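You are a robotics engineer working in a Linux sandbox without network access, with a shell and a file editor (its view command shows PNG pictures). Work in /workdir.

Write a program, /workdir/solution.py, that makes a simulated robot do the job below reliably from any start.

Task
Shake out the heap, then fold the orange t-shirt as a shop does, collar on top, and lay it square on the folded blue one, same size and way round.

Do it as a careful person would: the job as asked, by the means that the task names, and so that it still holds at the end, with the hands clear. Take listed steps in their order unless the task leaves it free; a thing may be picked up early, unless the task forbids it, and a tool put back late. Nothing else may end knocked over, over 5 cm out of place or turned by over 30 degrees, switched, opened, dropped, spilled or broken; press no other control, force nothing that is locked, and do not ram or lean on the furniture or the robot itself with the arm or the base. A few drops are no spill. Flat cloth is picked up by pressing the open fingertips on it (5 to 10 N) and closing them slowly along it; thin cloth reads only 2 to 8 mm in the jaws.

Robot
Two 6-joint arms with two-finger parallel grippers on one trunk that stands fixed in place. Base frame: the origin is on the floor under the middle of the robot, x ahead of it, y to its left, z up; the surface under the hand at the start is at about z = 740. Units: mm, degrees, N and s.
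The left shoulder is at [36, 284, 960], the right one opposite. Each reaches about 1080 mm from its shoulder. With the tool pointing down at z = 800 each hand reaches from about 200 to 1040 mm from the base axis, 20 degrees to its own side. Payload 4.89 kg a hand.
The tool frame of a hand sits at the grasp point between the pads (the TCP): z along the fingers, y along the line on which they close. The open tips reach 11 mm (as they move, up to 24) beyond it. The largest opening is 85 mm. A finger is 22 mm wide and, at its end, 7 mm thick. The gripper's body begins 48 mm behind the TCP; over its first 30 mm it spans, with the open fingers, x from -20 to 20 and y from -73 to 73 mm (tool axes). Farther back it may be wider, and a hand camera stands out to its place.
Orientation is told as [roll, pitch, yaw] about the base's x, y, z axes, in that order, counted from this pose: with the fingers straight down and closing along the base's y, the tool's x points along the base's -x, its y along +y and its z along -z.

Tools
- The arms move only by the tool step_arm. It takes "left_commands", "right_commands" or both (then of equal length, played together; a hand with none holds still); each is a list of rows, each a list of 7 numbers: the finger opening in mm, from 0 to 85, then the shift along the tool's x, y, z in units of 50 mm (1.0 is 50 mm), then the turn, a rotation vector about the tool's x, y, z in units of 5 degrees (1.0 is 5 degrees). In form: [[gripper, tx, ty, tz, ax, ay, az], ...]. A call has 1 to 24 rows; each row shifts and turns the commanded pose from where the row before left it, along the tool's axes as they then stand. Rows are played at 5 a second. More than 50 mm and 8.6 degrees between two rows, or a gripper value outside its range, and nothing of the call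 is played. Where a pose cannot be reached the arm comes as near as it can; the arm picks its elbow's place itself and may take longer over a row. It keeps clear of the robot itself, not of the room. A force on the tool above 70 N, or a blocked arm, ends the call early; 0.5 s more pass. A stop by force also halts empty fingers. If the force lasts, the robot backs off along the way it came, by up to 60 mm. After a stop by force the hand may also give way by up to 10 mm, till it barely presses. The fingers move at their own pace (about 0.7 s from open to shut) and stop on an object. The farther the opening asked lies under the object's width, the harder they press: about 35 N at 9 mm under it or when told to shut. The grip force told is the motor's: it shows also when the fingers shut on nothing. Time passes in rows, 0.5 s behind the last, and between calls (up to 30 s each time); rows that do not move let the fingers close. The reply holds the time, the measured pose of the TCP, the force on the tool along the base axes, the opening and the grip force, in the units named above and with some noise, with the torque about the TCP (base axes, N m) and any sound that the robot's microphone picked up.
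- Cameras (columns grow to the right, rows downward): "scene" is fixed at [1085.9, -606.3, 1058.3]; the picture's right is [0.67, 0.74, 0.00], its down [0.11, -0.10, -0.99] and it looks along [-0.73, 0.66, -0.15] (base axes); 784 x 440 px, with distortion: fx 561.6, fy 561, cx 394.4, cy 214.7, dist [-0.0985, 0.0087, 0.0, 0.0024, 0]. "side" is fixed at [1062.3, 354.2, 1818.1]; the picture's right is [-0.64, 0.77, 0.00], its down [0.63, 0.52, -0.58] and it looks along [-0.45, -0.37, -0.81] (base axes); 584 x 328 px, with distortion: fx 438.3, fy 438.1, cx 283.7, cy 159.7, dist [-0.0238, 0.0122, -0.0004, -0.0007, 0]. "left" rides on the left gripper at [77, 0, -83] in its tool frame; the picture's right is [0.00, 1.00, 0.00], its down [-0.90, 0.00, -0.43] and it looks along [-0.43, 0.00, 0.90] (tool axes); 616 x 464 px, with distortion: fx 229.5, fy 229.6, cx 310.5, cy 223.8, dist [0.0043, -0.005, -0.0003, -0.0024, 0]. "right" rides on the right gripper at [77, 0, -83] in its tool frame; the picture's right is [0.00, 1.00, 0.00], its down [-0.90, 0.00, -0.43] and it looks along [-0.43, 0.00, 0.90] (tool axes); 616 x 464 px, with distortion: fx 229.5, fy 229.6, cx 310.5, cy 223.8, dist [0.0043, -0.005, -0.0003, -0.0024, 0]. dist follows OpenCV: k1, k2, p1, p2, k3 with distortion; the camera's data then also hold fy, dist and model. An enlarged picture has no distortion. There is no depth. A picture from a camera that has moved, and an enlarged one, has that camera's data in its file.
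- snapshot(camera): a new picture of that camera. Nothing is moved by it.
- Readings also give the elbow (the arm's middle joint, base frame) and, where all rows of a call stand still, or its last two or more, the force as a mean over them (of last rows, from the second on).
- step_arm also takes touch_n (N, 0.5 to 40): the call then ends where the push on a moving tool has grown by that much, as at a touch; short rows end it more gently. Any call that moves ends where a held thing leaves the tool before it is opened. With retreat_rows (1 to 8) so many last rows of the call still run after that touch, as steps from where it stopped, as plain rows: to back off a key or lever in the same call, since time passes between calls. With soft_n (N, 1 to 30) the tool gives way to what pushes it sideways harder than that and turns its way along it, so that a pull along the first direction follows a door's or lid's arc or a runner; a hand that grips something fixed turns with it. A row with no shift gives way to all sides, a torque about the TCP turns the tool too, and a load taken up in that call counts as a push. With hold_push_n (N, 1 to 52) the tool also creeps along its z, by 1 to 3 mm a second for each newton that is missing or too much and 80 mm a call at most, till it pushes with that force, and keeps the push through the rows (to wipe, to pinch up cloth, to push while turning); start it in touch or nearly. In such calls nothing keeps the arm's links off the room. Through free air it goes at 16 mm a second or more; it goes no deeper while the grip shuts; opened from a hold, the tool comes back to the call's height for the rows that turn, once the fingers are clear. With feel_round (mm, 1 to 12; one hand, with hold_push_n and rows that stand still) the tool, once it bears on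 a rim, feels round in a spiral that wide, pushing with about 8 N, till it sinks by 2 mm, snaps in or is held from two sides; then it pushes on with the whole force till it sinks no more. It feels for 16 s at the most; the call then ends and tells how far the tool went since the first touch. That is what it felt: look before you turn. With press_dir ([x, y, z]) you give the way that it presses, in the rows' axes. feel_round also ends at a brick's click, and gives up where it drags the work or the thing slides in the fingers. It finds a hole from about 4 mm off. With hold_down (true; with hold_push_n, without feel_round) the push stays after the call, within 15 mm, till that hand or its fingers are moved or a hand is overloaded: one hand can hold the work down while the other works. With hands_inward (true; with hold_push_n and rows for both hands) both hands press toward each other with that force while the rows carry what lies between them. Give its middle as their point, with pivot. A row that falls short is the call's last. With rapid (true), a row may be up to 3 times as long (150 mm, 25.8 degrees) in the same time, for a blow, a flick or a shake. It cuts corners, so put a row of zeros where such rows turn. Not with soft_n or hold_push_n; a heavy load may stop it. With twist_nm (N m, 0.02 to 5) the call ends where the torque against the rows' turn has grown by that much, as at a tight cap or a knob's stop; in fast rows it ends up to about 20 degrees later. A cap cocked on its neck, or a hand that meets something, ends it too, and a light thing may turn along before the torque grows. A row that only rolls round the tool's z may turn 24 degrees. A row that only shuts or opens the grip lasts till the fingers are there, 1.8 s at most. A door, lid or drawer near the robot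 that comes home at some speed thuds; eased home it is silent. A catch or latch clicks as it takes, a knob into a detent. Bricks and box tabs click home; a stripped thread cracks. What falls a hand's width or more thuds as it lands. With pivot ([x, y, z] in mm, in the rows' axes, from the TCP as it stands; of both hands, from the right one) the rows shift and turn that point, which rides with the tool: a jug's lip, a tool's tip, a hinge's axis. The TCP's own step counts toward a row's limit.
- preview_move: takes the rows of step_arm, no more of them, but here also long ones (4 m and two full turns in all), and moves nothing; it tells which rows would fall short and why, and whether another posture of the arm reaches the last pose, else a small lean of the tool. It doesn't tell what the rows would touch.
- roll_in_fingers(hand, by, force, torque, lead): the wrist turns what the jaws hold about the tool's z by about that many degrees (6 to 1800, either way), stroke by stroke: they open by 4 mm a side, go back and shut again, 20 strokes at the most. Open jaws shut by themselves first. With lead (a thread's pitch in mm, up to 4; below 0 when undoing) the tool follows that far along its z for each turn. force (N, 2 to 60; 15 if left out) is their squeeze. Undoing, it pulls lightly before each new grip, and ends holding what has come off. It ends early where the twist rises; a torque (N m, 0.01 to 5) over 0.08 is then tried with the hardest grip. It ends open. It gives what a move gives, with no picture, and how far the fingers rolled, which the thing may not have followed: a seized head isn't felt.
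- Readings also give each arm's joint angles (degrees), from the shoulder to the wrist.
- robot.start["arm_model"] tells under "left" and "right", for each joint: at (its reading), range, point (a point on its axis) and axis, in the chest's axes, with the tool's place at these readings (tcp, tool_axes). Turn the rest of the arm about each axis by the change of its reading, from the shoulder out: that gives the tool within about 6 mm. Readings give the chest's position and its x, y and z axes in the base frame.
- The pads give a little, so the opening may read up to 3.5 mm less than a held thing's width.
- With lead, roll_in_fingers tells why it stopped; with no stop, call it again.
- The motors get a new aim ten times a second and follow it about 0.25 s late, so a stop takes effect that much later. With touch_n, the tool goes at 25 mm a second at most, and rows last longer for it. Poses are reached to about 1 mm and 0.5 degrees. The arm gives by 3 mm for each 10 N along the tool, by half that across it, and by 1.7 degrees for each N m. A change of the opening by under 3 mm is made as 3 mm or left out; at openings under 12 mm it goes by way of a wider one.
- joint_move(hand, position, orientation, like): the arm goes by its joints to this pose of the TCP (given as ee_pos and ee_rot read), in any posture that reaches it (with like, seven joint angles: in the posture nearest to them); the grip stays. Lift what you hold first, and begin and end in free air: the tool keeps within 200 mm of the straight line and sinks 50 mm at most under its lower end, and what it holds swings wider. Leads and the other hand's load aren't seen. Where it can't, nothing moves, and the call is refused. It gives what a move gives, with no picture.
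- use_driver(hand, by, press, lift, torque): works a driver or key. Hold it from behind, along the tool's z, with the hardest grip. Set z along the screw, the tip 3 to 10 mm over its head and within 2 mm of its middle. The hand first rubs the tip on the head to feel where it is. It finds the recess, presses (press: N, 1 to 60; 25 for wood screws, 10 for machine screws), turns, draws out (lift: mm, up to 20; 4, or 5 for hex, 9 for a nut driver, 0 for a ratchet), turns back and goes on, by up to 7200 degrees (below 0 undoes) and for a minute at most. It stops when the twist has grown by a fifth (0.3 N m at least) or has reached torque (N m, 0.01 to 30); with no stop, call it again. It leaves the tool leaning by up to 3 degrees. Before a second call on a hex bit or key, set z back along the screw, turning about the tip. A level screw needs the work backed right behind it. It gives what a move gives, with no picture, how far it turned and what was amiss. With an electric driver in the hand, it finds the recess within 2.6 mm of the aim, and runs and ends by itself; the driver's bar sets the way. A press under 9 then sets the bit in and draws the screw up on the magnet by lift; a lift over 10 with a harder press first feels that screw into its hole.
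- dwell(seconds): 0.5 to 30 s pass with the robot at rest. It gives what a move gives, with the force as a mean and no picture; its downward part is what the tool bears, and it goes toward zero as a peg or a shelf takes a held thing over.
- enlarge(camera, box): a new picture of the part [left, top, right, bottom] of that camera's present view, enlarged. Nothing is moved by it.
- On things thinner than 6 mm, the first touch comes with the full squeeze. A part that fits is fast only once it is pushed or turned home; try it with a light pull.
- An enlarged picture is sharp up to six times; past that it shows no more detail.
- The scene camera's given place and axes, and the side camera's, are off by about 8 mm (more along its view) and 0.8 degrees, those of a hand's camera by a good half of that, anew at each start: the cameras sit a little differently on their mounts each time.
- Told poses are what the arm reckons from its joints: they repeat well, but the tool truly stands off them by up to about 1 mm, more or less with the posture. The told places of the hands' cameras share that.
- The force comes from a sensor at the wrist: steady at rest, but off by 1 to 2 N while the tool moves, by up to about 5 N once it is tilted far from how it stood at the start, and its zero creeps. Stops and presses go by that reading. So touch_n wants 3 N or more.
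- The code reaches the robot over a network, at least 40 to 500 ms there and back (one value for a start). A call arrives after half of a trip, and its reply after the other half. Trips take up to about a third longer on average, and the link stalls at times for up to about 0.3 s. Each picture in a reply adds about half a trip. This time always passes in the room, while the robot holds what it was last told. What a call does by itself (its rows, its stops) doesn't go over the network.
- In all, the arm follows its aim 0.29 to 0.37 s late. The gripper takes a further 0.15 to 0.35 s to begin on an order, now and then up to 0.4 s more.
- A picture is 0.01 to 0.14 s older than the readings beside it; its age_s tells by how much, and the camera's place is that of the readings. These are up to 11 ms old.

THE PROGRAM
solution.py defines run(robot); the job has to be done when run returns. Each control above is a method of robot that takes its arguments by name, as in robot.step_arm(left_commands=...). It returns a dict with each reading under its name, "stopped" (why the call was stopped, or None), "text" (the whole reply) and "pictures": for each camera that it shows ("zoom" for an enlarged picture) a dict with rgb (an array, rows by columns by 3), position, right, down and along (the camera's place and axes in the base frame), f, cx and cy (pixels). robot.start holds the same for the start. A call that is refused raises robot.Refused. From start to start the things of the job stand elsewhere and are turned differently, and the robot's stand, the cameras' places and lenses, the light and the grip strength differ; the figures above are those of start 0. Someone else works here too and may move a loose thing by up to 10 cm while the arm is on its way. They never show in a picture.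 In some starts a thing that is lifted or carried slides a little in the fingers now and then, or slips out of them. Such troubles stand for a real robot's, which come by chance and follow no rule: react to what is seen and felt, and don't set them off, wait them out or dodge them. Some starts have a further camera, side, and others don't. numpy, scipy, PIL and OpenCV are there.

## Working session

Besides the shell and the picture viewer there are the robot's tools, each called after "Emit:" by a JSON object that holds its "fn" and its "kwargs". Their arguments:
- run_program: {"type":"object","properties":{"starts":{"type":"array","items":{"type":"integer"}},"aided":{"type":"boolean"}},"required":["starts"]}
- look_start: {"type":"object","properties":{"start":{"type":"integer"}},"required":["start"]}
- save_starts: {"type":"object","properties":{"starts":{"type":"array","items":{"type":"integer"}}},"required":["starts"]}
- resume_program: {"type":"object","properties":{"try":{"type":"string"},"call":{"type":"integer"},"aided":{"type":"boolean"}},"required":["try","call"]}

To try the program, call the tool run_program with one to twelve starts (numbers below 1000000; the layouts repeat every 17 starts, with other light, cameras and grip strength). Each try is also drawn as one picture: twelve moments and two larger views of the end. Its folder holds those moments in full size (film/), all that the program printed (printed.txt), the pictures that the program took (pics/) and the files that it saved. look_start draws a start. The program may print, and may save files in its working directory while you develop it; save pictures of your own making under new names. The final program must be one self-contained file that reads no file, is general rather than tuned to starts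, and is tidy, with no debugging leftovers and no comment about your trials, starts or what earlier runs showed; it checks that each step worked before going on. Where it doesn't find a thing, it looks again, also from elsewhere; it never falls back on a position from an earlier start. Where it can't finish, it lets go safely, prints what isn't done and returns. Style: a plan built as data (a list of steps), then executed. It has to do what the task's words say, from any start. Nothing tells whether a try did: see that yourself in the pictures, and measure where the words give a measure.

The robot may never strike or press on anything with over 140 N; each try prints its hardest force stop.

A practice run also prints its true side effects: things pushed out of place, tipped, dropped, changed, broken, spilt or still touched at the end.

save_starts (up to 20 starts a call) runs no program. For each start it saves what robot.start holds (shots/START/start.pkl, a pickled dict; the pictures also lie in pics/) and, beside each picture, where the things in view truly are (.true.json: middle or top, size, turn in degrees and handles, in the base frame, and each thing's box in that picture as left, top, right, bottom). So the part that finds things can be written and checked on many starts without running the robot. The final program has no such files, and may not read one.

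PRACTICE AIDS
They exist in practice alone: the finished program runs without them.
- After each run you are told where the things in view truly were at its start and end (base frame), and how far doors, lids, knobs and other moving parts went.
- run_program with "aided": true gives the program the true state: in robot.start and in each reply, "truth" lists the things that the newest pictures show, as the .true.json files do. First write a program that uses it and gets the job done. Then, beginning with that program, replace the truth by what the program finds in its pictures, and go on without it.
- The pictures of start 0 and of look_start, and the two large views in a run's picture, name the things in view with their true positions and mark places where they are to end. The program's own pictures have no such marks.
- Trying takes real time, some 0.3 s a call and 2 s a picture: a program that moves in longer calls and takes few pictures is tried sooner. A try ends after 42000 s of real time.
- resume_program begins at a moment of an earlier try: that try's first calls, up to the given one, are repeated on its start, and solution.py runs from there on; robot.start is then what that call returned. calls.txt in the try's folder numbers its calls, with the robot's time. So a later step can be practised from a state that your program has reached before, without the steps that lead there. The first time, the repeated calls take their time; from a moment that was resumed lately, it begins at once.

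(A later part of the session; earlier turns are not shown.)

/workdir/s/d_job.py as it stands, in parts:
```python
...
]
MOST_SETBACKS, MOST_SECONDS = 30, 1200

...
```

```bash
cd /workdir; cat s/c_arms.py; cat w/ed2.py; cat w/fin2.py; diff s_023/d_job.py s/d_job.py | head -300
```

```text
# ---------------------------------------------------------------- the arms

# A point on a hand's way; what is None stays as it was. The stride is the way made in one row.
Way = namedtuple("Way", "place R opening stride", defaults=(None, None, None, SLOW))
REST = {}
MOST_ROWS = 24


def both(way):
    return dict.fromkeys(SIDE, way)


def parked(hand):
    return Way(vec(420, 600 * SIDE[hand], 420), tool(0), OPEN, FAST)


def abreast(frame, z, half, opening=None, stride=SLOW, pitches=None):
    """The hands to both sides of a frame's origin, their jaws closing along its heading.

    Unless pitches are given, they stand as upright as the room between the arms allows."""
    def station(pitches):
        return {hand: Way(at(frame.point(0, side * half), z), tool(frame.heading - 90 * side, pitch), opening, stride)
                for (hand, side), pitch in zip(SIDE.items(), pitches)}

    def room_enough(ways):
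        return min(gap({hand: within_reach(hand, way.place, way.R) for hand, way in ways.items()}), 42)

    return station(pitches) if pitches else max((station((p, p)) for p in range(0, 31, 6)), key=room_enough)


def misreach(hand, way):
    """By how much the arm is too short or too long for a way point."""
    s = stretch(hand, way.place, way.R)
    return abs(np.clip(s, MOST_BENT, MOST_STRETCHED - 4) - s)


def close_abreast(frame, z, half, wished):
    """The pitches nearest to the wished ones with which two hands close together reach and keep clear."""
    def poses(pitches):
        return abreast(frame, z, half, pitches=pitches)

    def within(hand):
        misfit = {pitch: misreach(hand, poses((pitch, pitch))[hand]) for pitch in range(-20, MOST_PITCH + 1, 2)}
        return [pitch for pitch in misfit if misfit[pitch] == min(misfit.values())]

    options = sorted(itertools.product(*map(within, SIDE)), key=lambda pitches: length(vec(*pitches) - wished))
    return next((pitches for pitches in options if gap(poses(pitches)) > 38), max(options, key=sum))


def tip_setback(opening):
    """How far the open finger tips stand behind the place where they shut."""
    return 57.0 - math.sqrt(57.0 ** 2 - (opening / 2 - 6) ** 2)


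class Arms:
    def __init__(self, robot):
        self.robot, self.reading, self.table = robot, robot.start, TABLE
        self.holding = set()
        self.aim = {hand: Way(*self.pose(hand), OPEN) for hand in SIDE}
        self.wished = {hand: self.aim[hand].R for hand in SIDE}

    def pose(self, hand):
        turn = Rotation.from_euler("xyz", self.reading[hand + "_ee_rot"], degrees=True)
        R = turn.as_matrix() @ tool(0)
        return vec(*self.reading[hand + "_ee_pos"]) + TIPS * R[:, 2] - self.table * UP, R

    def take_bearings(self):
        self.aim = {hand: Way(*self.pose(hand), self.aim[hand].opening) for hand in SIDE}

    def place(self, hand):
        return self.aim[hand].place

    def rows(self, start, end):
        """One row of step_arm, from one way point to the next."""
        shift = end.place - TIPS * end.R[:, 2] - start.place + TIPS * start.R[:, 2]
        return [float(v) for v in (end.opening, *(shift @ start.R / 50), *(turn_between(start.R, end.R) / 5))]

    def leg(self, begin, start, end, stride, rapid):
        """The way points from start to end, so close together that each makes a row."""
        def between(hand, share):
            (p, R, _, _), (q, S, opening, _) = start[hand], end[hand]
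            return Way(*within_reach(hand, p + share * (q - p), R @ turned(share * turn_between(R, S))), opening)

        def short(row):
            return length(row[1:4]) * 50 <= stride and length(row[4:]) * 5 <= (25 if rapid else 8.4)

        fewest = max(length(end[hand].place - start[hand].place) for hand in SIDE) // stride
        for count in range(max(int(fewest), 1), 80):
            points = [{hand: between(hand, k / count) for hand in SIDE} for k in range(1, count + 1)]
            if all(short(self.rows(a[hand], b[hand])) for a, b in zip([begin] + points, points) for hand in SIDE):
                return points
        raise Spoilt("the arms have no smooth way there")

    def path(self, stations):
        """The way points through the stations (hand: Way), and the last station with its gaps filled."""
        rapid = any(way.stride > SLOW for station in stations for way in station.values())
        points, now = [self.aim], {hand: self.aim[hand]._replace(R=self.wished[hand]) for hand in SIDE}
        for station in stations:
            then = {hand: Way(*(old if new is None else new for old, new in zip(now[hand], station.get(hand, Way()))))
                    for hand in SIDE}
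            stride = min((way.stride for way in station.values()), default=SLOW)
            points += self.leg(points[-1], now, then, stride, rapid)
            now = then
        return points, now, rapid

    def move(self, *stations, **options):
        """Pass the stations in turn. True if a touch that was asked for ended the move."""
        points, last, rapid = self.path(stations)
        self.wished = {hand: last[hand].R for hand in SIDE}
        calls = [points[first:first + MOST_ROWS + 1] for first in range(0, len(points) - 1, MOST_ROWS)]
        return any(self.play(call, rapid=rapid, **options) for call in calls)

    def winding(self, goal):
        """A turn on the spot for each wrist whose short way round to the goal would pass the end of its range."""
        points, station = self.path([goal])[0], {}
        for hand in SIDE:
            steps = np.diff([twist(hand, *ways[hand][:2]) for ways in points])
            if abs(steps).max() > 180:
                station[hand] = Way(R=self.wished[hand] @ turned(np.clip(steps.sum(), -150, 150) * UP), stride=FAST)
        return [station] if station else []

    def travel(self, ways):
        """Rise and go through free air; a hand without a way parks. Where the arms would meet, one goes first."""
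        goal = {hand: ways.get(hand) or parked(hand) for hand in SIDE}
        outset = [self.lift(170), *self.winding(goal)]
        routes = [[*outset, *first, goal, REST] for first in [[]] + [[{hand: goal[hand]}] for hand in SIDE]]
        self.move(*max(routes, key=lambda route: np.minimum([gap(ways) - 45 for ways in self.path(route)[0]], 0).sum()))

    def play(self, points, **options):
        """One call of step_arm, with a check that the hands got there and still hold their cloth."""
        commands = {hand + "_commands": [self.rows(a[hand], b[hand]) for a, b in zip(points, points[1:])]
                    for hand in SIDE}
        self.reading = self.robot.step_arm(**commands, **options)
        self.aim, stopped = points[-1], self.reading["stopped"]
        lost = {hand for hand in self.holding if self.reading[hand + "_grip_width"] < EMPTY}
        off = max(length(self.pose(hand)[0] - self.place(hand)) for hand in SIDE)
        if stopped or off > 15:
            self.take_bearings()
            self.wished = {hand: self.aim[hand].R for hand in SIDE}
        if lost:
            self.holding -= lost
            raise Slipped("the cloth slipped out of the fingers")
        if stopped and "touch_n" in options:
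            return True
        if stopped or off > 15:
            raise Spoilt(f"the arms did not get there ({stopped or 'out of reach'})")
        return False

    def lift(self, z):
        return {hand: Way(at(self.place(hand), max(self.place(hand)[2], z)), stride=FAST) for hand in SIDE}

    def feel(self, hand, grip, opening, start):
        """Lower a hand until it touches, and tell the height of what it touched."""
        R, setback = tool(grip.yaw, grip.pitch), tip_setback(opening)
        self.move({hand: Way(at(grip.place, start), R, opening, FAST)})
        if not self.move({hand: Way(at(grip.place, -45), stride=6)}, touch_n=6):
            raise Missed("the fingers found nothing to touch")
        felt = self.pose(hand)[0][2] + setback - 11 * abs(R[2, 0])
        self.move({hand: Way(at(grip.place, felt + 45))})
        return felt

    def hover(self, grips, opening):
        self.travel({hand: Way(at(g.place, 150), tool(g.yaw, g.pitch), opening, FAST) for hand, g in grips.items()})
        self.take_bearings()

    def pinch(self, grips, opening, floor, least=EMPTY):
        """From over the grips, press the open finger tips on the cloth and shut them along the level floor."""
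        def station(z, jaws, stride=SLOW):
            return {hand: Way(at(g.place, floor + z + 8 * abs(tool(g.yaw, g.pitch)[2, 0])), None, jaws, stride)
                    for hand, g in grips.items()}

        self.move(station(60, opening), station(11, opening, 25), station(-tip_setback(opening), opening),
                  station(0, SHUT), REST)
        if any(self.reading[hand + "_grip_width"] < least for hand in grips):
            self.move(station(0, opening), station(60, opening))
            raise Missed("the fingers shut on too little cloth")
        self.holding = set(grips)

    def release(self, *stations):
        self.holding = set()
        self.move(*stations)


# ---------------------------------------------------------------- the hands' cameras

SURVEY_POSES = [((480, 230, 490), -75, 0), ((400, 300, 410), 50, 0), ((560, 220, 510), 0, -8)]
SURVEY_SHIFTS = [(0, -60, 0), (90, 110, 0), (60, -220, 0)]


def view_pose(hand, middle, height):
    """The pose in which a hand's camera has a place in the middle of its clear rows, as steeply as it can."""
    yaw = heading(middle - SHOULDER[hand][:2])
    for back in range(0, 600, 15):
        R = tool(yaw, math.degrees(math.atan2(back, height)) - 7.5)
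        p = at(middle - back * along(yaw), height) - R @ LENS
        if stretch(hand, p, R) <= MOST_STRETCHED - 18:
            break
    return p, R


class Eyes:
    def __init__(self, robot, arms):
        self.robot, self.arms = robot, arms
        self.errors, self.shots, self.surveys = None, [], 0

    def right(self, hand, picture):
        return corrected(picture, self.errors[hand], self.arms.table)

    def snapshot(self, hand):
        return dict(self.robot.snapshot(camera=hand)["pictures"][hand], clear_rows=CLEAR_ROWS)

    def glance(self, hand, middle, half, z):
        """What a hand's camera shows of a place from where it is."""
        return TopView(self.right(hand, self.snapshot(hand)), middle, half, z)

    def survey(self):
        """Take pictures of the whole table, each time from somewhere else."""
        shift, self.shots = SURVEY_SHIFTS[self.surveys % len(SURVEY_SHIFTS)], []
        self.surveys += 1
        for place, yaw, pitch in SURVEY_POSES:
            self.arms.travel({hand: Way(vec(1, side, 1) * place + shift, tool(side * yaw, pitch), OPEN, FAST)
                              for hand, side in SIDE.items()})
            self.shots += [(hand, self.snapshot(hand)) for hand in SIDE]
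        if self.errors is None:
            self.errors = mount_errors([(hand, self.robot.start["pictures"][hand]) for hand in SIDE] + self.shots)

    def maps(self, z):
        return [TopView(self.right(*shot), vec(700, -50), 850, z, cell=5.0) for shot in self.shots]

    def pictures(self, middle, height, count=1):
        """Enlarged pictures of a place, the last one from right above and any others from beside that."""
        hand = min(SIDE, key=lambda hand: abs(length(middle - SHOULDER[hand][:2]) - 520))
        p, R = view_pose(hand, middle, height)
        taken = []
        for beside in range(count - 1, -1, -1):
            self.arms.travel({hand: Way(p + beside * 0.2 * height * R[:, 1], R, OPEN, FAST)})
            zoom = self.robot.enlarge(camera=hand, box=[136, 0, 480, CLEAR_ROWS])["pictures"]["zoom"]
            taken.append(self.right(hand, zoom))
        return taken

    def find(self, colour, z):
        """Where the survey shows the largest patch of a colour on the table."""
        maps = self.maps(z)
        patch = largest(morph(mostly(maps, colour) & table_top(self.maps(0)), cv2.MORPH_OPEN, 2))
        if not patch.any():
            raise Missed(f"no {colour} shirt is in view")
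        return maps[0].places[patch].mean(0)

    def outline(self, colour, middle, height, z, measure=False):
        """The outline of a colour near a place, drawn at level z or, with measure, at the level that it lies on."""
        for attempt in range(4):
            pictures = self.pictures(middle, height, 1 + measure)
            view = TopView(pictures[-1], middle, 0.6 * height, z)
            try:
                outline = Outline(view, getattr(view, colour))
            except Missed:
                self.survey()
                middle = self.find(colour, z)
                continue
            if outline.whole or attempt == 3:
                break
            middle, height = outline.middle, min(height + 90, 700)
        else:
            raise Missed(f"no {colour} shirt is in view")
        if measure:
            coarse = TopView(pictures[-1], outline.middle, 130, z, cell=1.5)
            levels = coarse.heights(pictures[0], np.arange(-10.0, 130, 2))
            view = TopView(pictures[-1], middle, 0.6 * height, np.median(levels[getattr(coarse, colour)]))
            outline = Outline(view, getattr(view, colour))
        return outline

def edit(path, pairs):
    s=open(path).read()
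    for old,new in pairs:
        if isinstance(old,tuple):
            i=s.index(old[0]); j=s.index(old[1],i); s=s[:i]+new+s[j:]
        else:
            assert s.count(old)==1,(s.count(old),old); s=s.replace(old,new)
    open(path,'w').write(s)
# fin2.py RUN [starts]: last look of unaided tries against the true pile (from shots/)
import sys,glob,pickle,json,os
exec(open('/workdir/s/a_base.py').read()); exec(open('/workdir/s/b_vision.py').read())
def load(f):
    p=json.load(open(f)); p['rgb']=cv2.imread(f[:-4]+'png')[:,:,::-1].copy(); return p
def pile(s):
    if s%17==5: return Frame((911,292),-44)
    for k in [k for k in os.listdir('/workdir/shots') if int(k)%17==s%17]:
        for f in glob.glob(f'/workdir/shots/{k}/pics/*.true.json'):
            for t in json.load(open(f))['things']:
                if t['name'].startswith('folded blue'): return Frame(t['centre'],t['yaw']+90)
def draw(p,F,z,S,N,txt,box=None):
    g=np.linspace(S/2,-S/2,N*2); A,B=np.meshgrid(g,g,indexing='ij'); xy=F.origin+A[...,None]*F.ahead+B[...,None]*F.left
    u,v=pixels(p,np.dstack([xy,np.full(A.shape,740+z)])); im=cv2.resize(cv2.remap(p['rgb'],u,v,cv2.INTER_LINEAR),(N,N),interpolation=cv2.INTER_AREA)
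    if box: cv2.rectangle(im,tuple(int((S/2-x)*N/S) for x in (94.5,114.5)),tuple(int((S/2+x)*N/S) for x in (94.5,114.5)),(0,255,255),1)
    cv2.putText(im,txt,(2,14),0,.5,(255,255,0),1); return im
if __name__=='__main__':
  cols=[]
  for d in sorted(glob.glob(f'/workdir/runs/{sys.argv[1]}_*')):
    s=int(d.split('start')[-1])
    if sys.argv[2:] and str(s) not in sys.argv[2:]: continue
    Z=sorted((f for f in glob.glob(d+'/pics/*zoom.json')),key=lambda f:int(os.path.basename(f).split('_')[0]))
    p=load(Z[-1]); P=pile(s); src='true'; j=-2
    while TopView(load(Z[j]),P.origin,130,784,2.).blue.sum()<6000: j-=1
    b=load(Z[j])
    mid=vec(*b['position'][:2])+vec(*b['along'][:2])*(b['position'][2]-790)/-b['along'][2]
    v=TopView(b,mid,330,784); Bb=Outline(v,v.blue).collar_box()
    if P is None: P=Bb.frame; src='seen'
    v=TopView(p,P.origin,260,806); o=Outline(v,v.orange); Pc=Bb.frame; B=o.box(Pc.heading); F=B.frame; q=Pc.local(v.places[o.mask])
    S=np.array([o.sides(F,a,2) for a in np.arange(-.4,.41,.02)*B.long]); n=Pc.local(o.neck(F.moved(angle=180)))
    print(s,f'{B.long:.0f}x{B.wide:.0f} turn {wrap(F.heading-Pc.heading):.1f} fill {o.area/B.long/B.wide:.2f} bulge R/L',(B.wide/2-abs(np.median(S,0))).round(),'edges a',(vec(q[:,0].min(),q[:,0].max())-(-114.5,114.5)).round(),'b',(vec(q[:,1].min(),q[:,1].max())-(-94.5,94.5)).round(),'collar b',round(n[1]),'| pile seen vs',src,P.local(Pc.origin).round(),round(wrap(Pc.heading-P.heading)))
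    k=load(Z[j-2]); v=TopView(k,vec(650,-150),500,752,2.); K=Outline(v,v.orange).box(225).frame
    cols.append(np.vstack([draw(k,K,14,310,266,str(s)),draw(p,Pc,66,310,266,str(s),1)]))
  cv2.imwrite('/workdir/w/o.jpg',np.hstack(cols)[:,:,::-1],[1,92])
65c65,66
<         self.by_the_cuffs = False  # whether the shirt was last laid down by its cuffs
---
>         self.laid_by = None  # a frame on the edge by which the shirt was last laid down
>         self.by_the_cuffs = False  # whether that edge is as long as from cuff to cuff
74c75
<         self.axis, self.by_the_cuffs, self.balks = None, False, 0
---
>         self.axis, self.laid_by, self.by_the_cuffs, self.balks = None, None, False, 0
94c95
<         if floor < 20 and any(beside(self.pile, grip.place) < 20 for grip in grips.values()):
---
>         if any(beside(self.pile, grip.place) < 20 for grip in grips.values()):
126a128,129
> BACKWARD = ((110, 330), (-70, 120), (-170, 12))  # ways (a, z) on which the shaken shirt is laid out
> FORWARD = ((-230, 430), (90, 100), (200, 6))
147,150c150,166
< def lay_down(job, frame, half, way, opening):
<     """Lay the hanging shirt out along a way of points (a, z), and leave it."""
<     job.arms.move(*(abreast(frame.moved(a), z, half) for a, z in way))
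<     job.arms.release(both(Way(opening=opening)), abreast(frame.moved(way[-1][0]), 65, half + 8))
---
> def shake(job):
>     """Lift the pinched shirt over the work place, draw it taut and shake it; tell half the hands' distance."""
>     arms, aloft = job.arms, job.work.moved(60)
>     job.lift_off()
>     line, half = held_line(arms)
>     arms.move(*(abreast(frame, z, half, stride=80) for frame, z in [(line, 80), *swing(line, aloft, (80, 400))]))
>     arms.move(abreast(aloft, 400, 240, stride=10), touch_n=3.5)
>     half = held_line(arms)[1] - 10
>     arms.move(*(abreast(aloft, z, half, stride=FAST) for z in SHAKE))
>     return half
> 
> 
> def lay_down(job, half, way, opening):
>     """Lay the hanging shirt out along a way of points (a, z) over the work place, and leave it."""
>     job.arms.move(*(abreast(job.work.moved(a), z, half) for a, z in way))
>     job.laid_by = job.work.moved(way[-1][0])
>     job.arms.release(both(Way(opening=opening)), abreast(job.laid_by, 65, half + 8))
186c202
< def side_places(job, side):
---
> def side_places(shirt, axis, side):
188,189c204
<     shirt = job.shirt()
<     a, b = job.axis.local(shirt.view.places[shirt.mask]).T
---
>     a, b = axis.local(shirt.view.places[shirt.mask]).T
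193c208
<     return {part: job.axis.point(a, side * ((side * shirt.sides(job.axis, a, 10)).max() - inset))
---
>     return {part: axis.point(a, side * ((side * shirt.sides(axis, a, 10)).max() - inset))
212,214c227,232
<     The cuffs are best, where they can be told; else the crisper and the further apart the better."""
<     shirt = job.shirt()
<     axis = job.axis or (shirt.hem() or [None])[0]
---
>     The cuffs are best, where they can be told. Else the crisper and the further apart the better; on a
>     shirt that has been laid out they should jut out, and one should be off the edge that it was laid by."""
>     def merit(pair):
>         (p, p_merit), (q, q_merit) = pair
>         afresh = abs(job.laid_by.local(vec(p, q))[:, 0]).max() if job.laid_by else 0
>         return p_merit + q_merit + length(q - p) / 300 + min(afresh, 150) / 75
216,223c234,241
<     def merit(corner):
<         a, b = axis.local(corner.place) if axis else (0, 0)
<         return corner.crispness + 2 * (a < -200 and abs(b) > 0.58 * HEM)
< 
<     corners = [(corner.place + 19 * corner.inward, merit(corner)) for corner in shirt.corners()]
<     corners = [(p, merit) for p, merit in corners if beside(job.pile, p) > 30 and job.on_table(p) > 10]
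<     pairs = [(p_merit + q_merit + length(q - p) / 300, p, q) for (p, p_merit), (q, q_merit)
<              in itertools.permutations(corners, 2) if length(q - p) > 140 and abs(wrap(heading(q - p) + 80)) <= 90]
---
>     shirt = job.shirt()
>     corners = [(corner.place + 19 * corner.inward, corner.crispness + 1.5 * corner.jut * bool(job.laid_by))
>                for corner in shirt.corners()]
>     axis = job.axis or shirt.likely_hem()
>     if axis and shirt.extent(axis)[0] < -250:
>         cuffs = (side_places(shirt, axis, side)["sleeve"] for side in SIDE.values())
>         corners += [(p, 4) for p in cuffs if abs(axis.local(p)[1]) > 0.45 * HEM]
>     corners = [corner for corner in corners if beside(job.pile, corner[0]) > 30 and job.on_table(corner[0]) > 10]
225c243,244
<                for _, p, q in sorted(pairs, key=lambda pair: -pair[0]))
---
>                for (p, _), (q, _) in sorted(itertools.permutations(corners, 2), key=merit, reverse=True)
>                if length(q - p) > 140 and abs(wrap(heading(q - p) + 80)) <= 90)
290,312d308
< def carry_to_pile(job, edge, to_collar, floor, long):
<     """Pinch the folded shirt at its fold (edge), hang it collar down and lay it out over the pile.
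< 
<     The collar lies ahead of that frame (to_collar 1) or behind it (-1)."""
<     arms, end = job.arms, 22 - long / 2
<     at_the_pile = close_abreast(job.pile.frame.moved(end), job.pile_top, PARCEL_HALF, (6, 16))
<     grips = parcel_grips(job, edge, PARCEL_HALF, at_the_pile)
<     job.take(grips, 50, floor + 3)
<     job.expect(job.pile.frame.origin, 450, job.pile_top + 16)
<     pitches = [grips[hand].pitch for hand in SIDE]
<     lifting = [(edge.moved(to_collar * a), floor + z) for a, z in ((40, 110), (130, 210), (140, 240))]
<     beyond = job.pile.frame.moved(job.pile.long / 2 + 15)
<     crossing = swing(lifting[-1][0], beyond, job.pile_top + vec(235, 210))
<     arms.move(*(parcel_way(frame, z, pitches) for frame, z in [*lifting, *crossing]))
<     follow_pile(job)
< 
<     def station(a, z):
<         return parcel_way(job.pile.frame.moved(end + a), job.pile_top + z, pitches, roll=20)
< 
<     arms.move(station(170, 170), station(115, 135), station(38, 60), station(0, 15))
<     arms.release(both(Way(opening=36)), station(-18, 24), station(-45, 24), station(-45, 100))
< 
< 
339,340c335,336
<     """Lift the shirt by two corners, draw it taut, shake it and lay it out so that its hem shows."""
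<     arms, grips = job.arms, corner_grips(job)
---
>     """Lift the shirt by two corners, shake it and lay it out so that its hem shows."""
>     grips = corner_grips(job)
347,353c343
<     job.lift_off()
<     line, half = held_line(arms)
<     aloft = job.work.moved(60)
<     arms.move(*(abreast(frame, z, half, stride=80) for frame, z in [(line, 80), *swing(line, aloft, (80, 400))]))
<     arms.move(abreast(aloft, 400, 240, stride=10), touch_n=3.5)
<     half = held_line(arms)[1] - 10
<     arms.move(*(abreast(aloft, z, half, stride=FAST) for z in SHAKE))
---
>     half = shake(job)
355,356c345
<     way = [(110, 330), (-70, 120), (-170, 12)] if job.by_the_cuffs else [(-230, 430), (90, 100), (200, 6)]
<     lay_down(job, job.work, half, way, 45)
---
>     lay_down(job, half, BACKWARD if job.by_the_cuffs else FORWARD, 45)
387c376
<     lay_down(job, job.work, half, [(90, 100), (200, 4)], 30)
---
>     lay_down(job, half, [(90, 100), (200, 4)], 30)
399c388
<     """If the print shows, turn the shirt over like a page and spread it again."""
---
>     """If the print shows, lay the shirt down by one side, so that it turns over when it is spread again."""
402c391
<     places = side_places(job, 1)
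---
>     places = side_places(job.shirt(), job.axis, 1)
404,408c393,394
<     job.lift_off()
<     line, half = held_line(job.arms)
<     across = job.work.moved(job.work.local(line.origin)[0], angle=-90)
<     lay_down(job, across, half, [(-130, 200), (-235, 410), (60, 110), (185, 6)], 30)
<     raise Spoilt("the shirt lay face up and has been turned over")
---
>     lay_down(job, shake(job), BACKWARD, 45)
>     raise Spoilt("the shirt lies face up")
431c417
<         places = {part: place for part, place in side_places(job, side).items() if outside(place) > 14}
---
>         places = {part: place for part, place in side_places(shirt, job.axis, side).items() if outside(place) > 14}
456c442
<     if abs(strip.local(shirt.neck(strip))[1]) > 22:
---
>     if abs(strip.local(shirt.neck(strip))[1]) > 18:
472,473c458,459
<     """Turn the folded shirt over onto the pile."""
<     shirt = job.shirt()
---
>     """Pinch the folded shirt at its fold, hang it collar down and lay it out over the pile, face up."""
>     arms, shirt = job.arms, job.shirt()
476c462,478
<     carry_to_pile(job, box.frame.moved(shirt.extent(box.frame, 0, 75)[1] - 13), -1, 0.0, box.long)
---
>     fold, end = box.frame.moved(shirt.extent(box.frame, 0, 75)[1] - 13), 22 - box.long / 2
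>     at_the_pile = close_abreast(job.pile.frame.moved(end), job.pile_top, PARCEL_HALF, (6, 16))
>     grips = parcel_grips(job, fold, PARCEL_HALF, at_the_pile)
>     job.take(grips, 50, 3)
>     job.expect(job.pile.frame.origin, 450, job.pile_top + 16)
>     pitches = [grips[hand].pitch for hand in SIDE]
>     lifting = [(fold.moved(-a), z) for a, z in ((40, 110), (130, 210), (140, 240))]
>     beyond = job.pile.frame.moved(job.pile.long / 2 + 15)
>     crossing = swing(lifting[-1][0], beyond, job.pile_top + vec(235, 210))
>     arms.move(*(parcel_way(frame, z, pitches) for frame, z in [*lifting, *crossing]))
>     follow_pile(job)
> 
>     def station(a, z):
>         return parcel_way(job.pile.frame.moved(end + a), job.pile_top + z, pitches, roll=20)
> 
>     arms.move(station(170, 170), station(115, 135), station(38, 60), station(0, 15))
>     arms.release(both(Way(opening=36)), station(-18, 24), station(-45, 24), station(-45, 100))
479,497c481,497
< def square_up(job):
<     """See that the shirt lies square on the pile, collar on top; lay it again where it lies off."""
<     for rounds_left in (2, 1, 0):
<         shirt = job.shirt()
<         box = shirt.box(job.pile.frame.heading)
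<         off = misplacement(box, job.pile)
<         bared = shirt.view.blue & ~morph(shirt.mask, cv2.MORPH_DILATE, 30) & (beside(job.pile, shirt.view.places) < 100)
<         if misfit(job, box) > 24 or shirt.print_area < 1200 or shirt.area < 0.8 * box.long * box.wide:
<             raise Spoilt(f"the shirt lies untidy on the pile, {box.long:.0f} by {box.wide:.0f} mm")
<         if shirt.bulge(box) > 16:
<             raise Spoilt(f"a part of the shirt sticks out by {shirt.bulge(box):.0f} mm")
<         edge = box.frame.moved(shirt.extent(box.frame, 0, 75)[0] + 13)
<         if off > 17 and rounds_left and all(beside(job.pile, edge.point(0, b)) < 0 for b in (-70, 70)):
<             carry_to_pile(job, edge, 1, job.pile_top, box.long - 12)
<         elif off > 22 or bared.sum() > 500:
<             raise Spoilt("the shirt lies off the pile")
<         else:
<             print(f"The shirt lies on the pile: {box.long:.0f} by {box.wide:.0f} mm, its edges within {off:.0f} mm.")
<             return
---
> def check_pile(job):
>     """See that the shirt lies square on the pile, with its collar on top in the middle."""
>     shirt = job.shirt()
>     box = shirt.box(job.pile.frame.heading)
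>     if misfit(job, box) > 24 or shirt.print_area < 1200 or shirt.area < 0.8 * box.long * box.wide:
>         raise Spoilt(f"the shirt lies untidy on the pile, {box.long:.0f} by {box.wide:.0f} mm")
>     if shirt.bulge(box) > 16:
>         raise Spoilt(f"a part of the shirt sticks out by {shirt.bulge(box):.0f} mm")
>     edges = misplacement(box, job.pile)
>     bared = shirt.view.blue & ~morph(shirt.mask, cv2.MORPH_DILATE, 30) & (beside(job.pile, shirt.view.places) < 100)
>     if edges > 22 or bared.sum() > 500:
>         raise Spoilt("the shirt lies off the pile")
>     collar = abs(job.pile.frame.local(shirt.neck(box.frame.moved(angle=180)))[1])
>     if collar > 23:
>         raise Spoilt(f"the collar lies {collar:.0f} mm from the middle of the pile")
>     print(f"The shirt lies on the pile: {box.long:.0f} by {box.wide:.0f} mm, its edges within {edges:.0f} mm, "
>           f"its collar {collar:.0f} mm from the middle.")
511c511
<     Step("square it up", square_up, (), "shake out the heap"),
---
>     Step("check the pile", check_pile, (), "shake out the heap"),
```

View /workdir/w/o.jpg

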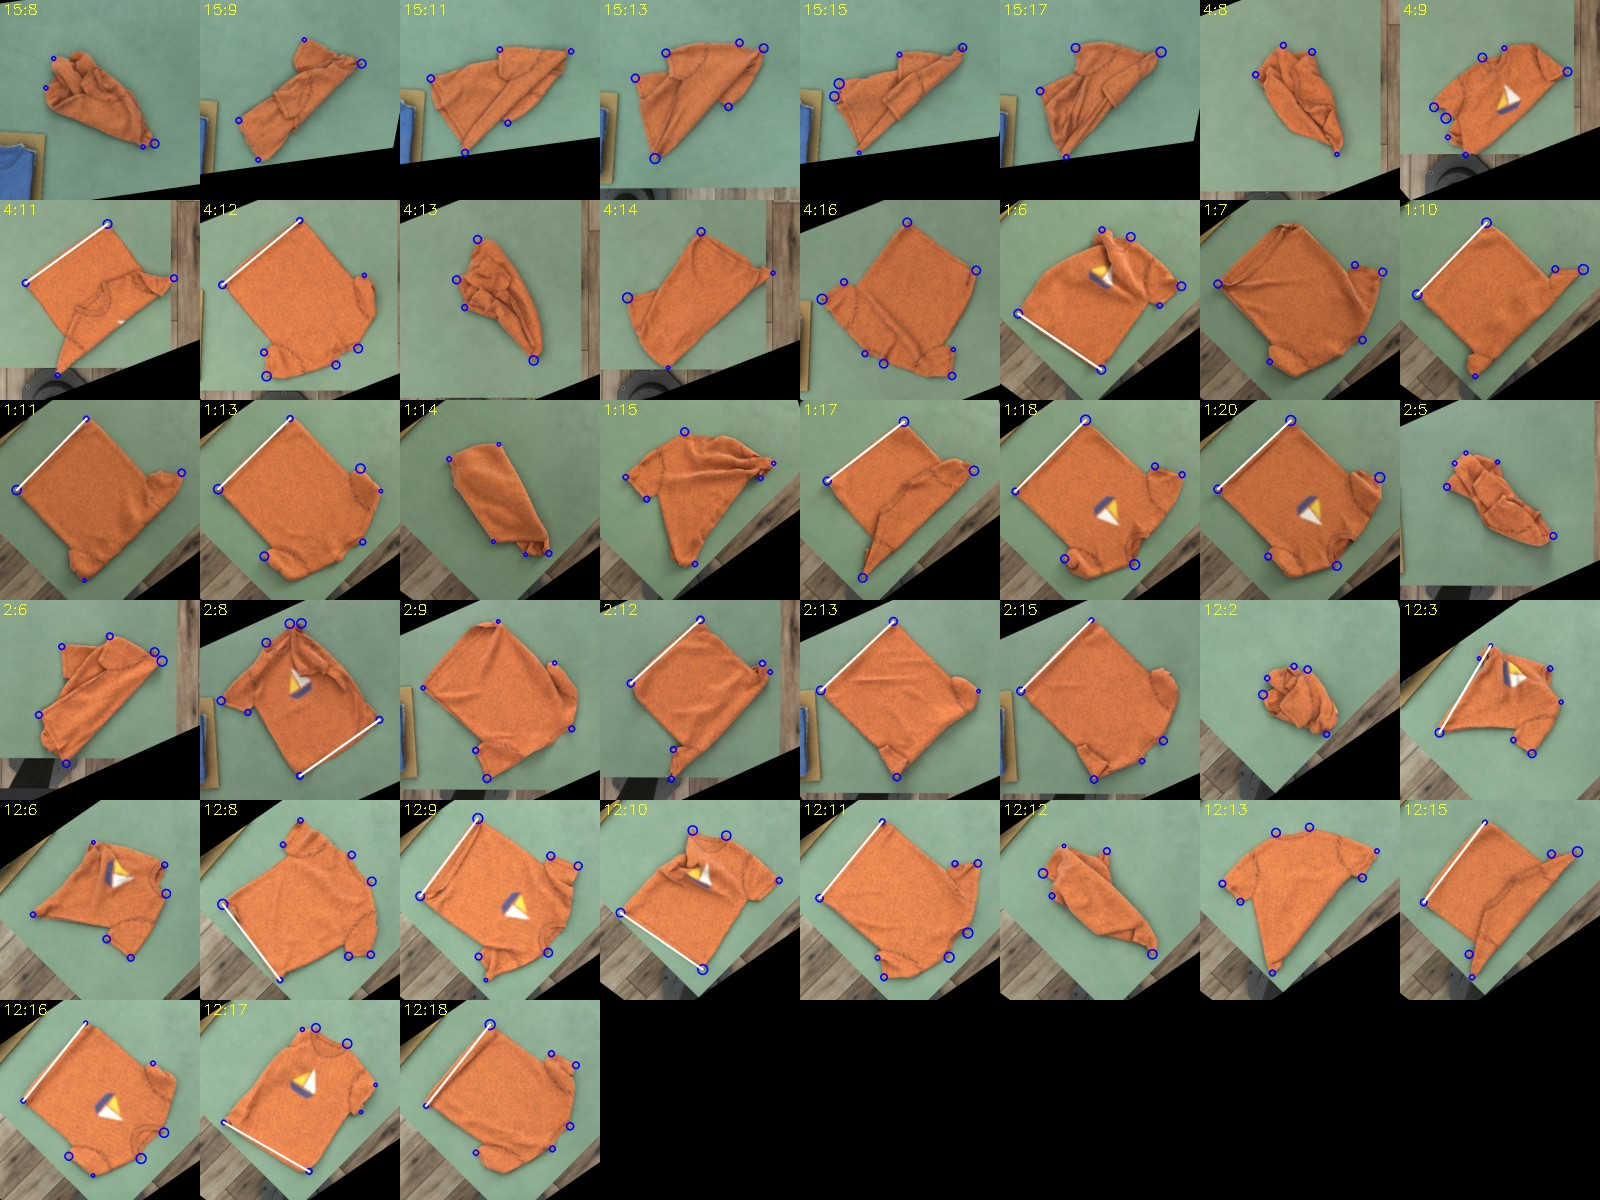

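```bash
cd /workdir; sed -i 's/^MOST_SETBACKS, MOST_SECONDS = 30, 1200/MOST_SETBACKS, MOST_SECONDS = 30, 900/' s/d_job.py; ./mk.sh; cp -r s s_028; wc -l solution.py; awk 'length>120' solution.py; python - <<'P'
import ast,re,collections
src=open('/workdir/solution.py').read()
t=ast.parse(src)
names=collections.Counter(re.findall(r'[A-Za-z_][A-Za-z_0-9]*',src))
for n in ast.walk(t):
    if isinstance(n,(ast.FunctionDef,ast.ClassDef)) and names[n.name]<2: print('unused',n.name)
    if isinstance(n,ast.Name) and isinstance(n.ctx,ast.Store) and names[n.id]<2: print('unused var',n.id)
    if isinstance(n,ast.Attribute) and isinstance(n.ctx,ast.Store) and names[n.attr]<2: print('unused attr',n.attr)
# unused locals / args
for f in ast.walk(t):
    if isinstance(f,ast.FunctionDef):
        st={n.id for n in ast.walk(f) if isinstance(n,ast.Name) and isinstance(n.ctx,ast.Store)}|{a.arg for a in f.args.args}
        ld={n.id for n in ast.walk(f) if isinstance(n,ast.Name) and isinstance(n.ctx,ast.Load)}
        if st-ld-{'_','self'}: print(f.name,st-ld-{'_','self'})
P
grep -n -i -E 'open\(|truth|imwrite|pickle|debug|trial|print\(' solution.py; python -c "import solution"; python -m pyflakes solution.py 2>&1 | head; md5sum solution.py
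```

```text
1293 solution.py
1250:    print(f"The shirt lies on the pile: {box.long:.0f} by {box.wide:.0f} mm, its edges within {edges:.0f} mm, "
1280:            print(f"{step.name}: {trouble}")
1293:        print("Not done: " + ", ".join(names[index:]))
python3.13: No module named pyflakes
fbe73d906ddd5ca6d3927c3e0308d7ea  solution.py
```

Emit:
{"fn": "run_program", "kwargs": {"starts": [340,341,342,343,344,345,346,347,348,349,350,351], "aided": false}}

```text
start 340: the program ran to its end; ended at 154 s after 82 calls; force stops 0; side effects: none; picture: runs/028_start340/film.png
truly, at the start (base frame, mm): orange t-shirt middle [742.0, -9.0, 772.0], its own corners (two of the hem, then the upper outer ends) [[685.0, 46.0, 741.0], [740.0, -2.0, 741.0], [703.0, -113.0, 741.0], [761.0, 83.0, 741.0]], the middle of its top edge [782.0, -86.0, 745.0], 21% lying open; folded blue t-shirt middle [786.0, 262.0, 779.0], turned -135.0 degrees; folded white t-shirt middle [795.0, 257.0, 758.0], turned -138.0 degrees; wicker mat middle [793.0, 262.0, 744.0], turned -137.0 degrees
truly, at the end (base frame, mm): orange t-shirt middle [776.0, 268.0, 804.0], its own corners (two of the hem, then the upper outer ends) [[881.0, 236.0, 796.0], [812.0, 189.0, 795.0], [793.0, 261.0, 815.0], [786.0, 263.0, 794.0]], the middle of its top edge [855.0, 182.0, 791.0], 27% lying open
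truly, parts that move: coffee mill crank turns from 0 (shut) to 360 (open) degrees: -0 at the start, -0 to -0 on the way, -0 at the end
The shirt lies on the pile: 232 by 189 mm, its edges within 8 mm, its collar 9 mm from the middle.

start 341: the program ran to its end; ended at 181 s after 82 calls; force stops 0; side effects: none; picture: runs/028_start341/film.png
truly, at the start (base frame, mm): orange t-shirt middle [781.0, 4.0, 772.0], its own corners (two of the hem, then the upper outer ends) [[717.0, 51.0, 741.0], [778.0, 11.0, 741.0], [756.0, -103.0, 741.0], [788.0, 99.0, 741.0]], the middle of its top edge [831.0, -67.0, 745.0], 21% lying open; folded blue t-shirt middle [830.0, 360.0, 779.0], turned -134.0 degrees; folded white t-shirt middle [840.0, 356.0, 758.0], turned -137.0 degrees; wicker mat middle [837.0, 360.0, 744.0], turned -135.0 degrees
truly, at the end (base frame, mm): orange t-shirt middle [825.0, 368.0, 803.0], its own corners (two of the hem, then the upper outer ends) [[931.0, 331.0, 798.0], [864.0, 266.0, 811.0], [842.0, 374.0, 808.0], [811.0, 309.0, 803.0]], the middle of its top edge [906.0, 294.0, 798.0], 26% lying open
truly, parts that move: odds and ends drawer slides from 0 (shut) to 435 (open) mm: 0 at the start, 0 to 0 on the way, 0 at the end; coffee mill crank turns from 0 (shut) to 360 (open) degrees: -0 at the start, -0 to -0 on the way, -0 at the end
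The shirt lies on the pile: 230 by 187 mm, its edges within 7 mm, its collar 5 mm from the middle.

start 342: the program ran to its end; ended at 150 s after 82 calls; force stops 0; side effects: none; picture: runs/028_start342/film.png
truly, at the start (base frame, mm): orange t-shirt middle [621.0, -122.0, 772.0], its own corners (two of the hem, then the upper outer ends) [[542.0, -115.0, 741.0], [615.0, -118.0, 741.0], [657.0, -227.0, 741.0], [578.0, -38.0, 741.0]], the middle of its top edge [701.0, -156.0, 745.0], 21% lying open; folded blue t-shirt middle [429.0, 191.0, 779.0], turned -85.0 degrees; folded white t-shirt middle [441.0, 198.0, 758.0], turned -87.0 degrees; wicker mat middle [434.0, 196.0, 744.0], turned -86.0 degrees
truly, at the end (base frame, mm): orange t-shirt middle [418.0, 184.0, 805.0], its own corners (two of the hem, then the upper outer ends) [[495.0, 217.0, 794.0], [487.0, 165.0, 796.0], [442.0, 212.0, 817.0], [441.0, 167.0, 811.0]], the middle of its top edge [525.0, 194.0, 791.0], 28% lying open
truly, parts that move: coffee mill crank turns from 0 (shut) to 360 (open) degrees: -0 at the start, -0 to -0 on the way, -0 at the end; odds and ends drawer slides from 0 (shut) to 435 (open) mm: 0 at the start, 0 to 0 on the way, 0 at the end; grounds drawer slides from 0 (shut) to 85 (open) mm: 0 at the start, 0 to 0 on the way, 0 at the end
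The shirt lies on the pile: 229 by 203 mm, its edges within 13 mm, its collar 7 mm from the middle.

start 343: the program ran to its end; ended at 169 s after 82 calls; force stops 0; side effects: none; picture: runs/028_start343/film.png
truly, at the start (base frame, mm): orange t-shirt middle [626.0, -50.0, 772.0], its own corners (two of the hem, then the upper outer ends) [[547.0, -45.0, 741.0], [620.0, -46.0, 741.0], [663.0, -154.0, 741.0], [581.0, 33.0, 741.0]], the middle of its top edge [707.0, -83.0, 745.0], 20% lying open; folded blue t-shirt middle [474.0, 240.0, 779.0], turned -91.0 degrees; folded white t-shirt middle [484.0, 242.0, 758.0], turned -94.0 degrees; wicker mat middle [479.0, 244.0, 744.0], turned -92.0 degrees; coffee mill crank middle [970.0, 496.0, 1023.0], turned to -0.0 degrees (shut 0.0, open 360.0)
truly, at the end (base frame, mm): orange t-shirt middle [469.0, 242.0, 805.0], its own corners (two of the hem, then the upper outer ends) [[559.0, 306.0, 796.0], [533.0, 219.0, 802.0], [480.0, 255.0, 815.0], [489.0, 228.0, 801.0]], the middle of its top edge [582.0, 241.0, 791.0], 28% lying open
truly, parts that move: coffee mill crank turns from 0 (shut) to 360 (open) degrees: -0 at the start, -0 to -0 on the way, -0 at the end; odds and ends drawer slides from 0 (shut) to 435 (open) mm: 0 at the start, 0 to 0 on the way, 0 at the end
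The shirt lies on the pile: 231 by 196 mm, its edges within 6 mm, its collar 1 mm from the middle.

start 344: the program ran to its end; ended at 341 s after 156 calls; force stops 0; side effects: none; picture: runs/028_start344/film.png
truly, at the start (base frame, mm): orange t-shirt middle [776.0, -64.0, 772.0], its own corners (two of the hem, then the upper outer ends) [[698.0, -78.0, 741.0], [769.0, -61.0, 741.0], [836.0, -157.0, 741.0], [713.0, 6.0, 741.0]], the middle of its top edge [862.0, -77.0, 745.0], 20% lying open; folded blue t-shirt middle [581.0, 248.0, 779.0], turned -91.0 degrees; folded white t-shirt middle [591.0, 250.0, 758.0], turned -94.0 degrees; wicker mat middle [586.0, 252.0, 744.0], turned -92.0 degrees
truly, at the end (base frame, mm): orange t-shirt middle [571.0, 240.0, 804.0], its own corners (two of the hem, then the upper outer ends) [[650.0, 310.0, 797.0], [652.0, 187.0, 794.0], [611.0, 189.0, 804.0], [597.0, 246.0, 813.0]], the middle of its top edge [687.0, 230.0, 791.0], 30% lying open
truly, parts that move: odds and ends drawer slides from 0 (shut) to 435 (open) mm: 0 at the start, 0 to 0 on the way, 0 at the end; coffee mill crank turns from 0 (shut) to 360 (open) degrees: -0 at the start, -0 to -0 on the way, -0 at the end; grounds drawer slides from 0 (shut) to 85 (open) mm: 0 at the start, 0 to 0 on the way, 0 at the end
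shake out the heap: the hem does not show yet
shake out the heap: the hem does not show yet
shake out the heap: the fingers shut on too little cloth
shake out the heap: the hem does not show yet
spread the shirt: the shirt does not lie flat
The shirt lies on the pile: 233 by 212 mm, its edges within 18 mm, its collar 16 mm from the middle.

start 345: the program ran to its end; ended at 170 s after 98 calls; force stops 0; side effects: none; picture: runs/028_start345/film.png
truly, at the start (base frame, mm): orange t-shirt middle [826.0, -89.0, 772.0], its own corners (two of the hem, then the upper outer ends) [[761.0, -44.0, 741.0], [823.0, -82.0, 741.0], [805.0, -197.0, 741.0], [829.0, 6.0, 741.0]], the middle of its top edge [879.0, -158.0, 745.0], 21% lying open
truly, at the end (base frame, mm): orange t-shirt middle [908.0, 296.0, 804.0], its own corners (two of the hem, then the upper outer ends) [[999.0, 289.0, 801.0], [953.0, 224.0, 794.0], [962.0, 275.0, 814.0], [904.0, 260.0, 805.0]], the middle of its top edge [987.0, 208.0, 791.0], 30% lying open
truly, parts that move: coffee mill crank turns from 0 (shut) to 360 (open) degrees: -0 at the start, -0 to -0 on the way, -0 at the end; odds and ends drawer slides from 0 (shut) to 435 (open) mm: 0 at the start, 0 to 0 on the way, 0 at the end
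fold up the hem: the fingers shut on too little cloth
fold up the hem: the fingers shut on too little cloth
The shirt lies on the pile: 234 by 207 mm, its edges within 13 mm, its collar 10 mm from the middle.

start 346: the program ran to its end; ended at 153 s after 82 calls; force stops 0; side effects: none; picture: runs/028_start346/film.png
truly, at the start (base frame, mm): orange t-shirt middle [820.0, -109.0, 772.0], its own corners (two of the hem, then the upper outer ends) [[770.0, -47.0, 741.0], [819.0, -101.0, 741.0], [767.0, -206.0, 741.0], [851.0, -20.0, 741.0]], the middle of its top edge [849.0, -191.0, 745.0], 21% lying open
truly, at the end (base frame, mm): orange t-shirt middle [861.0, 263.0, 807.0], its own corners (two of the hem, then the upper outer ends) [[955.0, 243.0, 808.0], [884.0, 195.0, 796.0], [893.0, 259.0, 828.0], [841.0, 266.0, 805.0]], the middle of its top edge [942.0, 185.0, 791.0], 27% lying open
truly, parts that move: odds and ends drawer slides from 0 (shut) to 435 (open) mm: 0 at the start, 0 to 0 on the way, 0 at the end; coffee mill crank turns from 0 (shut) to 360 (open) degrees: -0 at the start, -0 to -0 on the way, -0 at the end
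The shirt lies on the pile: 227 by 196 mm, its edges within 5 mm, its collar 3 mm from the middle.

start 347: the program ran to its end; ended at 158 s after 91 calls; force stops 0; side effects: none; picture: runs/028_start347/film.png
truly, at the start (base frame, mm): orange t-shirt middle [768.0, -96.0, 772.0], its own corners (two of the hem, then the upper outer ends) [[712.0, -41.0, 741.0], [766.0, -89.0, 741.0], [728.0, -200.0, 741.0], [788.0, -4.0, 741.0]], the middle of its top edge [808.0, -174.0, 745.0], 21% lying open; folded blue t-shirt middle [837.0, 290.0, 779.0], turned -133.0 degrees; folded white t-shirt middle [848.0, 286.0, 758.0], turned -135.0 degrees; wicker mat middle [844.0, 290.0, 744.0], turned -134.0 degrees
truly, at the end (base frame, mm): orange t-shirt middle [826.0, 305.0, 805.0], its own corners (two of the hem, then the upper outer ends) [[892.0, 270.0, 802.0], [867.0, 241.0, 793.0], [861.0, 299.0, 813.0], [799.0, 271.0, 808.0]], the middle of its top edge [925.0, 232.0, 791.0], 28% lying open
truly, parts that move: odds and ends drawer slides from 0 (shut) to 435 (open) mm: 0 at the start, 0 to 0 on the way, 0 at the end; coffee mill crank turns from 0 (shut) to 360 (open) degrees: -0 at the start, -0 to -0 on the way, -0 at the end; grounds drawer slides from 0 (shut) to 85 (open) mm: 0 at the start, 0 to 0 on the way, 0 at the end
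fold up the hem: the fingers shut on too little cloth
The shirt lies on the pile: 235 by 186 mm, its edges within 9 mm, its collar 15 mm from the middle.

start 348: the program ran to its end; ended at 162 s after 82 calls; force stops 0; side effects: none; picture: runs/028_start348/film.png
truly, at the start (base frame, mm): orange t-shirt middle [767.0, -97.0, 772.0], its own corners (two of the hem, then the upper outer ends) [[695.0, -64.0, 741.0], [763.0, -91.0, 741.0], [765.0, -208.0, 741.0], [755.0, -4.0, 741.0]], the middle of its top edge [831.0, -157.0, 745.0], 21% lying open; folded blue t-shirt middle [862.0, 255.0, 779.0], turned -128.0 degrees
truly, at the end (base frame, mm): orange t-shirt middle [854.0, 265.0, 806.0], its own corners (two of the hem, then the upper outer ends) [[956.0, 234.0, 801.0], [898.0, 201.0, 798.0], [880.0, 253.0, 824.0], [867.0, 271.0, 808.0]], the middle of its top edge [953.0, 211.0, 794.0], 26% lying open
truly, parts that move: odds and ends drawer slides from 0 (shut) to 435 (open) mm: 0 at the start, 0 to 0 on the way, 0 at the end; coffee mill crank turns from 0 (shut) to 360 (open) degrees: -0 at the start, -0 to -0 on the way, -0 at the end
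The shirt lies on the pile: 229 by 193 mm, its edges within 4 mm, its collar 19 mm from the middle.

start 349: the program ran to its end; ended at 172 s after 82 calls; force stops 0; side effects: none; picture: runs/028_start349/film.png
truly, at the start (base frame, mm): orange t-shirt middle [793.0, -91.0, 772.0], its own corners (two of the hem, then the upper outer ends) [[718.0, -66.0, 741.0], [788.0, -85.0, 741.0], [803.0, -201.0, 741.0], [770.0, 1.0, 741.0]], the middle of its top edge [863.0, -143.0, 745.0], 20% lying open; folded blue t-shirt middle [842.0, 283.0, 779.0], turned -134.0 degrees; folded white t-shirt middle [852.0, 279.0, 758.0], turned -136.0 degrees; wicker mat middle [849.0, 283.0, 744.0], turned -135.0 degrees
truly, at the end (base frame, mm): orange t-shirt middle [840.0, 288.0, 804.0], its own corners (two of the hem, then the upper outer ends) [[942.0, 247.0, 793.0], [869.0, 206.0, 797.0], [867.0, 289.0, 815.0], [830.0, 246.0, 806.0]], the middle of its top edge [909.0, 196.0, 792.0], 28% lying open
truly, parts that move: odds and ends drawer slides from 0 (shut) to 435 (open) mm: 0 at the start, 0 to 0 on the way, 0 at the end; coffee mill crank turns from 0 (shut) to 360 (open) degrees: -0 at the start, -0 to -0 on the way, -0 at the end; grounds drawer slides from 0 (shut) to 85 (open) mm: 0 at the start, 0 to 0 on the way, 0 at the end
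The shirt lies on the pile: 225 by 198 mm, its edges within 7 mm, its collar 9 mm from the middle.

start 350: the program ran to its end; ended at 154 s after 82 calls; force stops 0; side effects: none; picture: runs/028_start350/film.png
truly, at the start (base frame, mm): orange t-shirt middle [556.0, -78.0, 772.0], its own corners (two of the hem, then the upper outer ends) [[477.0, -65.0, 741.0], [550.0, -73.0, 741.0], [583.0, -185.0, 741.0], [518.0, 9.0, 741.0]], the middle of its top edge [633.0, -117.0, 745.0], 21% lying open; folded blue t-shirt middle [395.0, 245.0, 779.0], turned -89.0 degrees; folded white t-shirt middle [405.0, 249.0, 758.0], turned -91.0 degrees; wicker mat middle [400.0, 250.0, 744.0], turned -90.0 degrees
truly, at the end (base frame, mm): orange t-shirt middle [387.0, 240.0, 805.0], its own corners (two of the hem, then the upper outer ends) [[477.0, 270.0, 796.0], [458.0, 214.0, 797.0], [404.0, 262.0, 821.0], [402.0, 223.0, 808.0]], the middle of its top edge [504.0, 230.0, 791.0], 28% lying open
truly, parts that move: coffee mill crank turns from 0 (shut) to 360 (open) degrees: -0 at the start, -0 to -0 on the way, -0 at the end; odds and ends drawer slides from 0 (shut) to 435 (open) mm: 0 at the start, 0 to 0 on the way, 0 at the end; grounds drawer slides from 0 (shut) to 85 (open) mm: 0 at the start, 0 to 0 on the way, 0 at the end
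The shirt lies on the pile: 236 by 187 mm, its edges within 11 mm, its collar 20 mm from the middle.

start 351: the program ran to its end; ended at 182 s after 102 calls; force stops 0; side effects: none; picture: runs/028_start351/film.png
truly, at the start (base frame, mm): orange t-shirt middle [603.0, -207.0, 772.0], its own corners (two of the hem, then the upper outer ends) [[523.0, -207.0, 741.0], [596.0, -203.0, 741.0], [647.0, -308.0, 741.0], [552.0, -127.0, 741.0]], the middle of its top edge [685.0, -233.0, 745.0], 21% lying open; folded blue t-shirt middle [415.0, 95.0, 779.0], turned -90.0 degrees; folded white t-shirt middle [425.0, 97.0, 758.0], turned -93.0 degrees; wicker mat middle [420.0, 99.0, 744.0], turned -91.0 degrees
truly, at the end (base frame, mm): orange t-shirt middle [408.0, 90.0, 807.0], its own corners (two of the hem, then the upper outer ends) [[500.0, 144.0, 797.0], [472.0, 48.0, 795.0], [440.0, 36.0, 816.0], [428.0, 64.0, 813.0]], the middle of its top edge [523.0, 75.0, 793.0], 28% lying open
truly, parts that move: odds and ends drawer slides from 0 (shut) to 435 (open) mm: 0 at the start, 0 to 0 on the way, 0 at the end; coffee mill crank turns from 0 (shut) to 360 (open) degrees: -0 at the start, -0 to -0 on the way, -0 at the end
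spread the shirt: a point of the collar lies tucked under
The shirt lies on the pile: 232 by 192 mm, its edges within 10 mm, its collar 20 mm from the middle.
```

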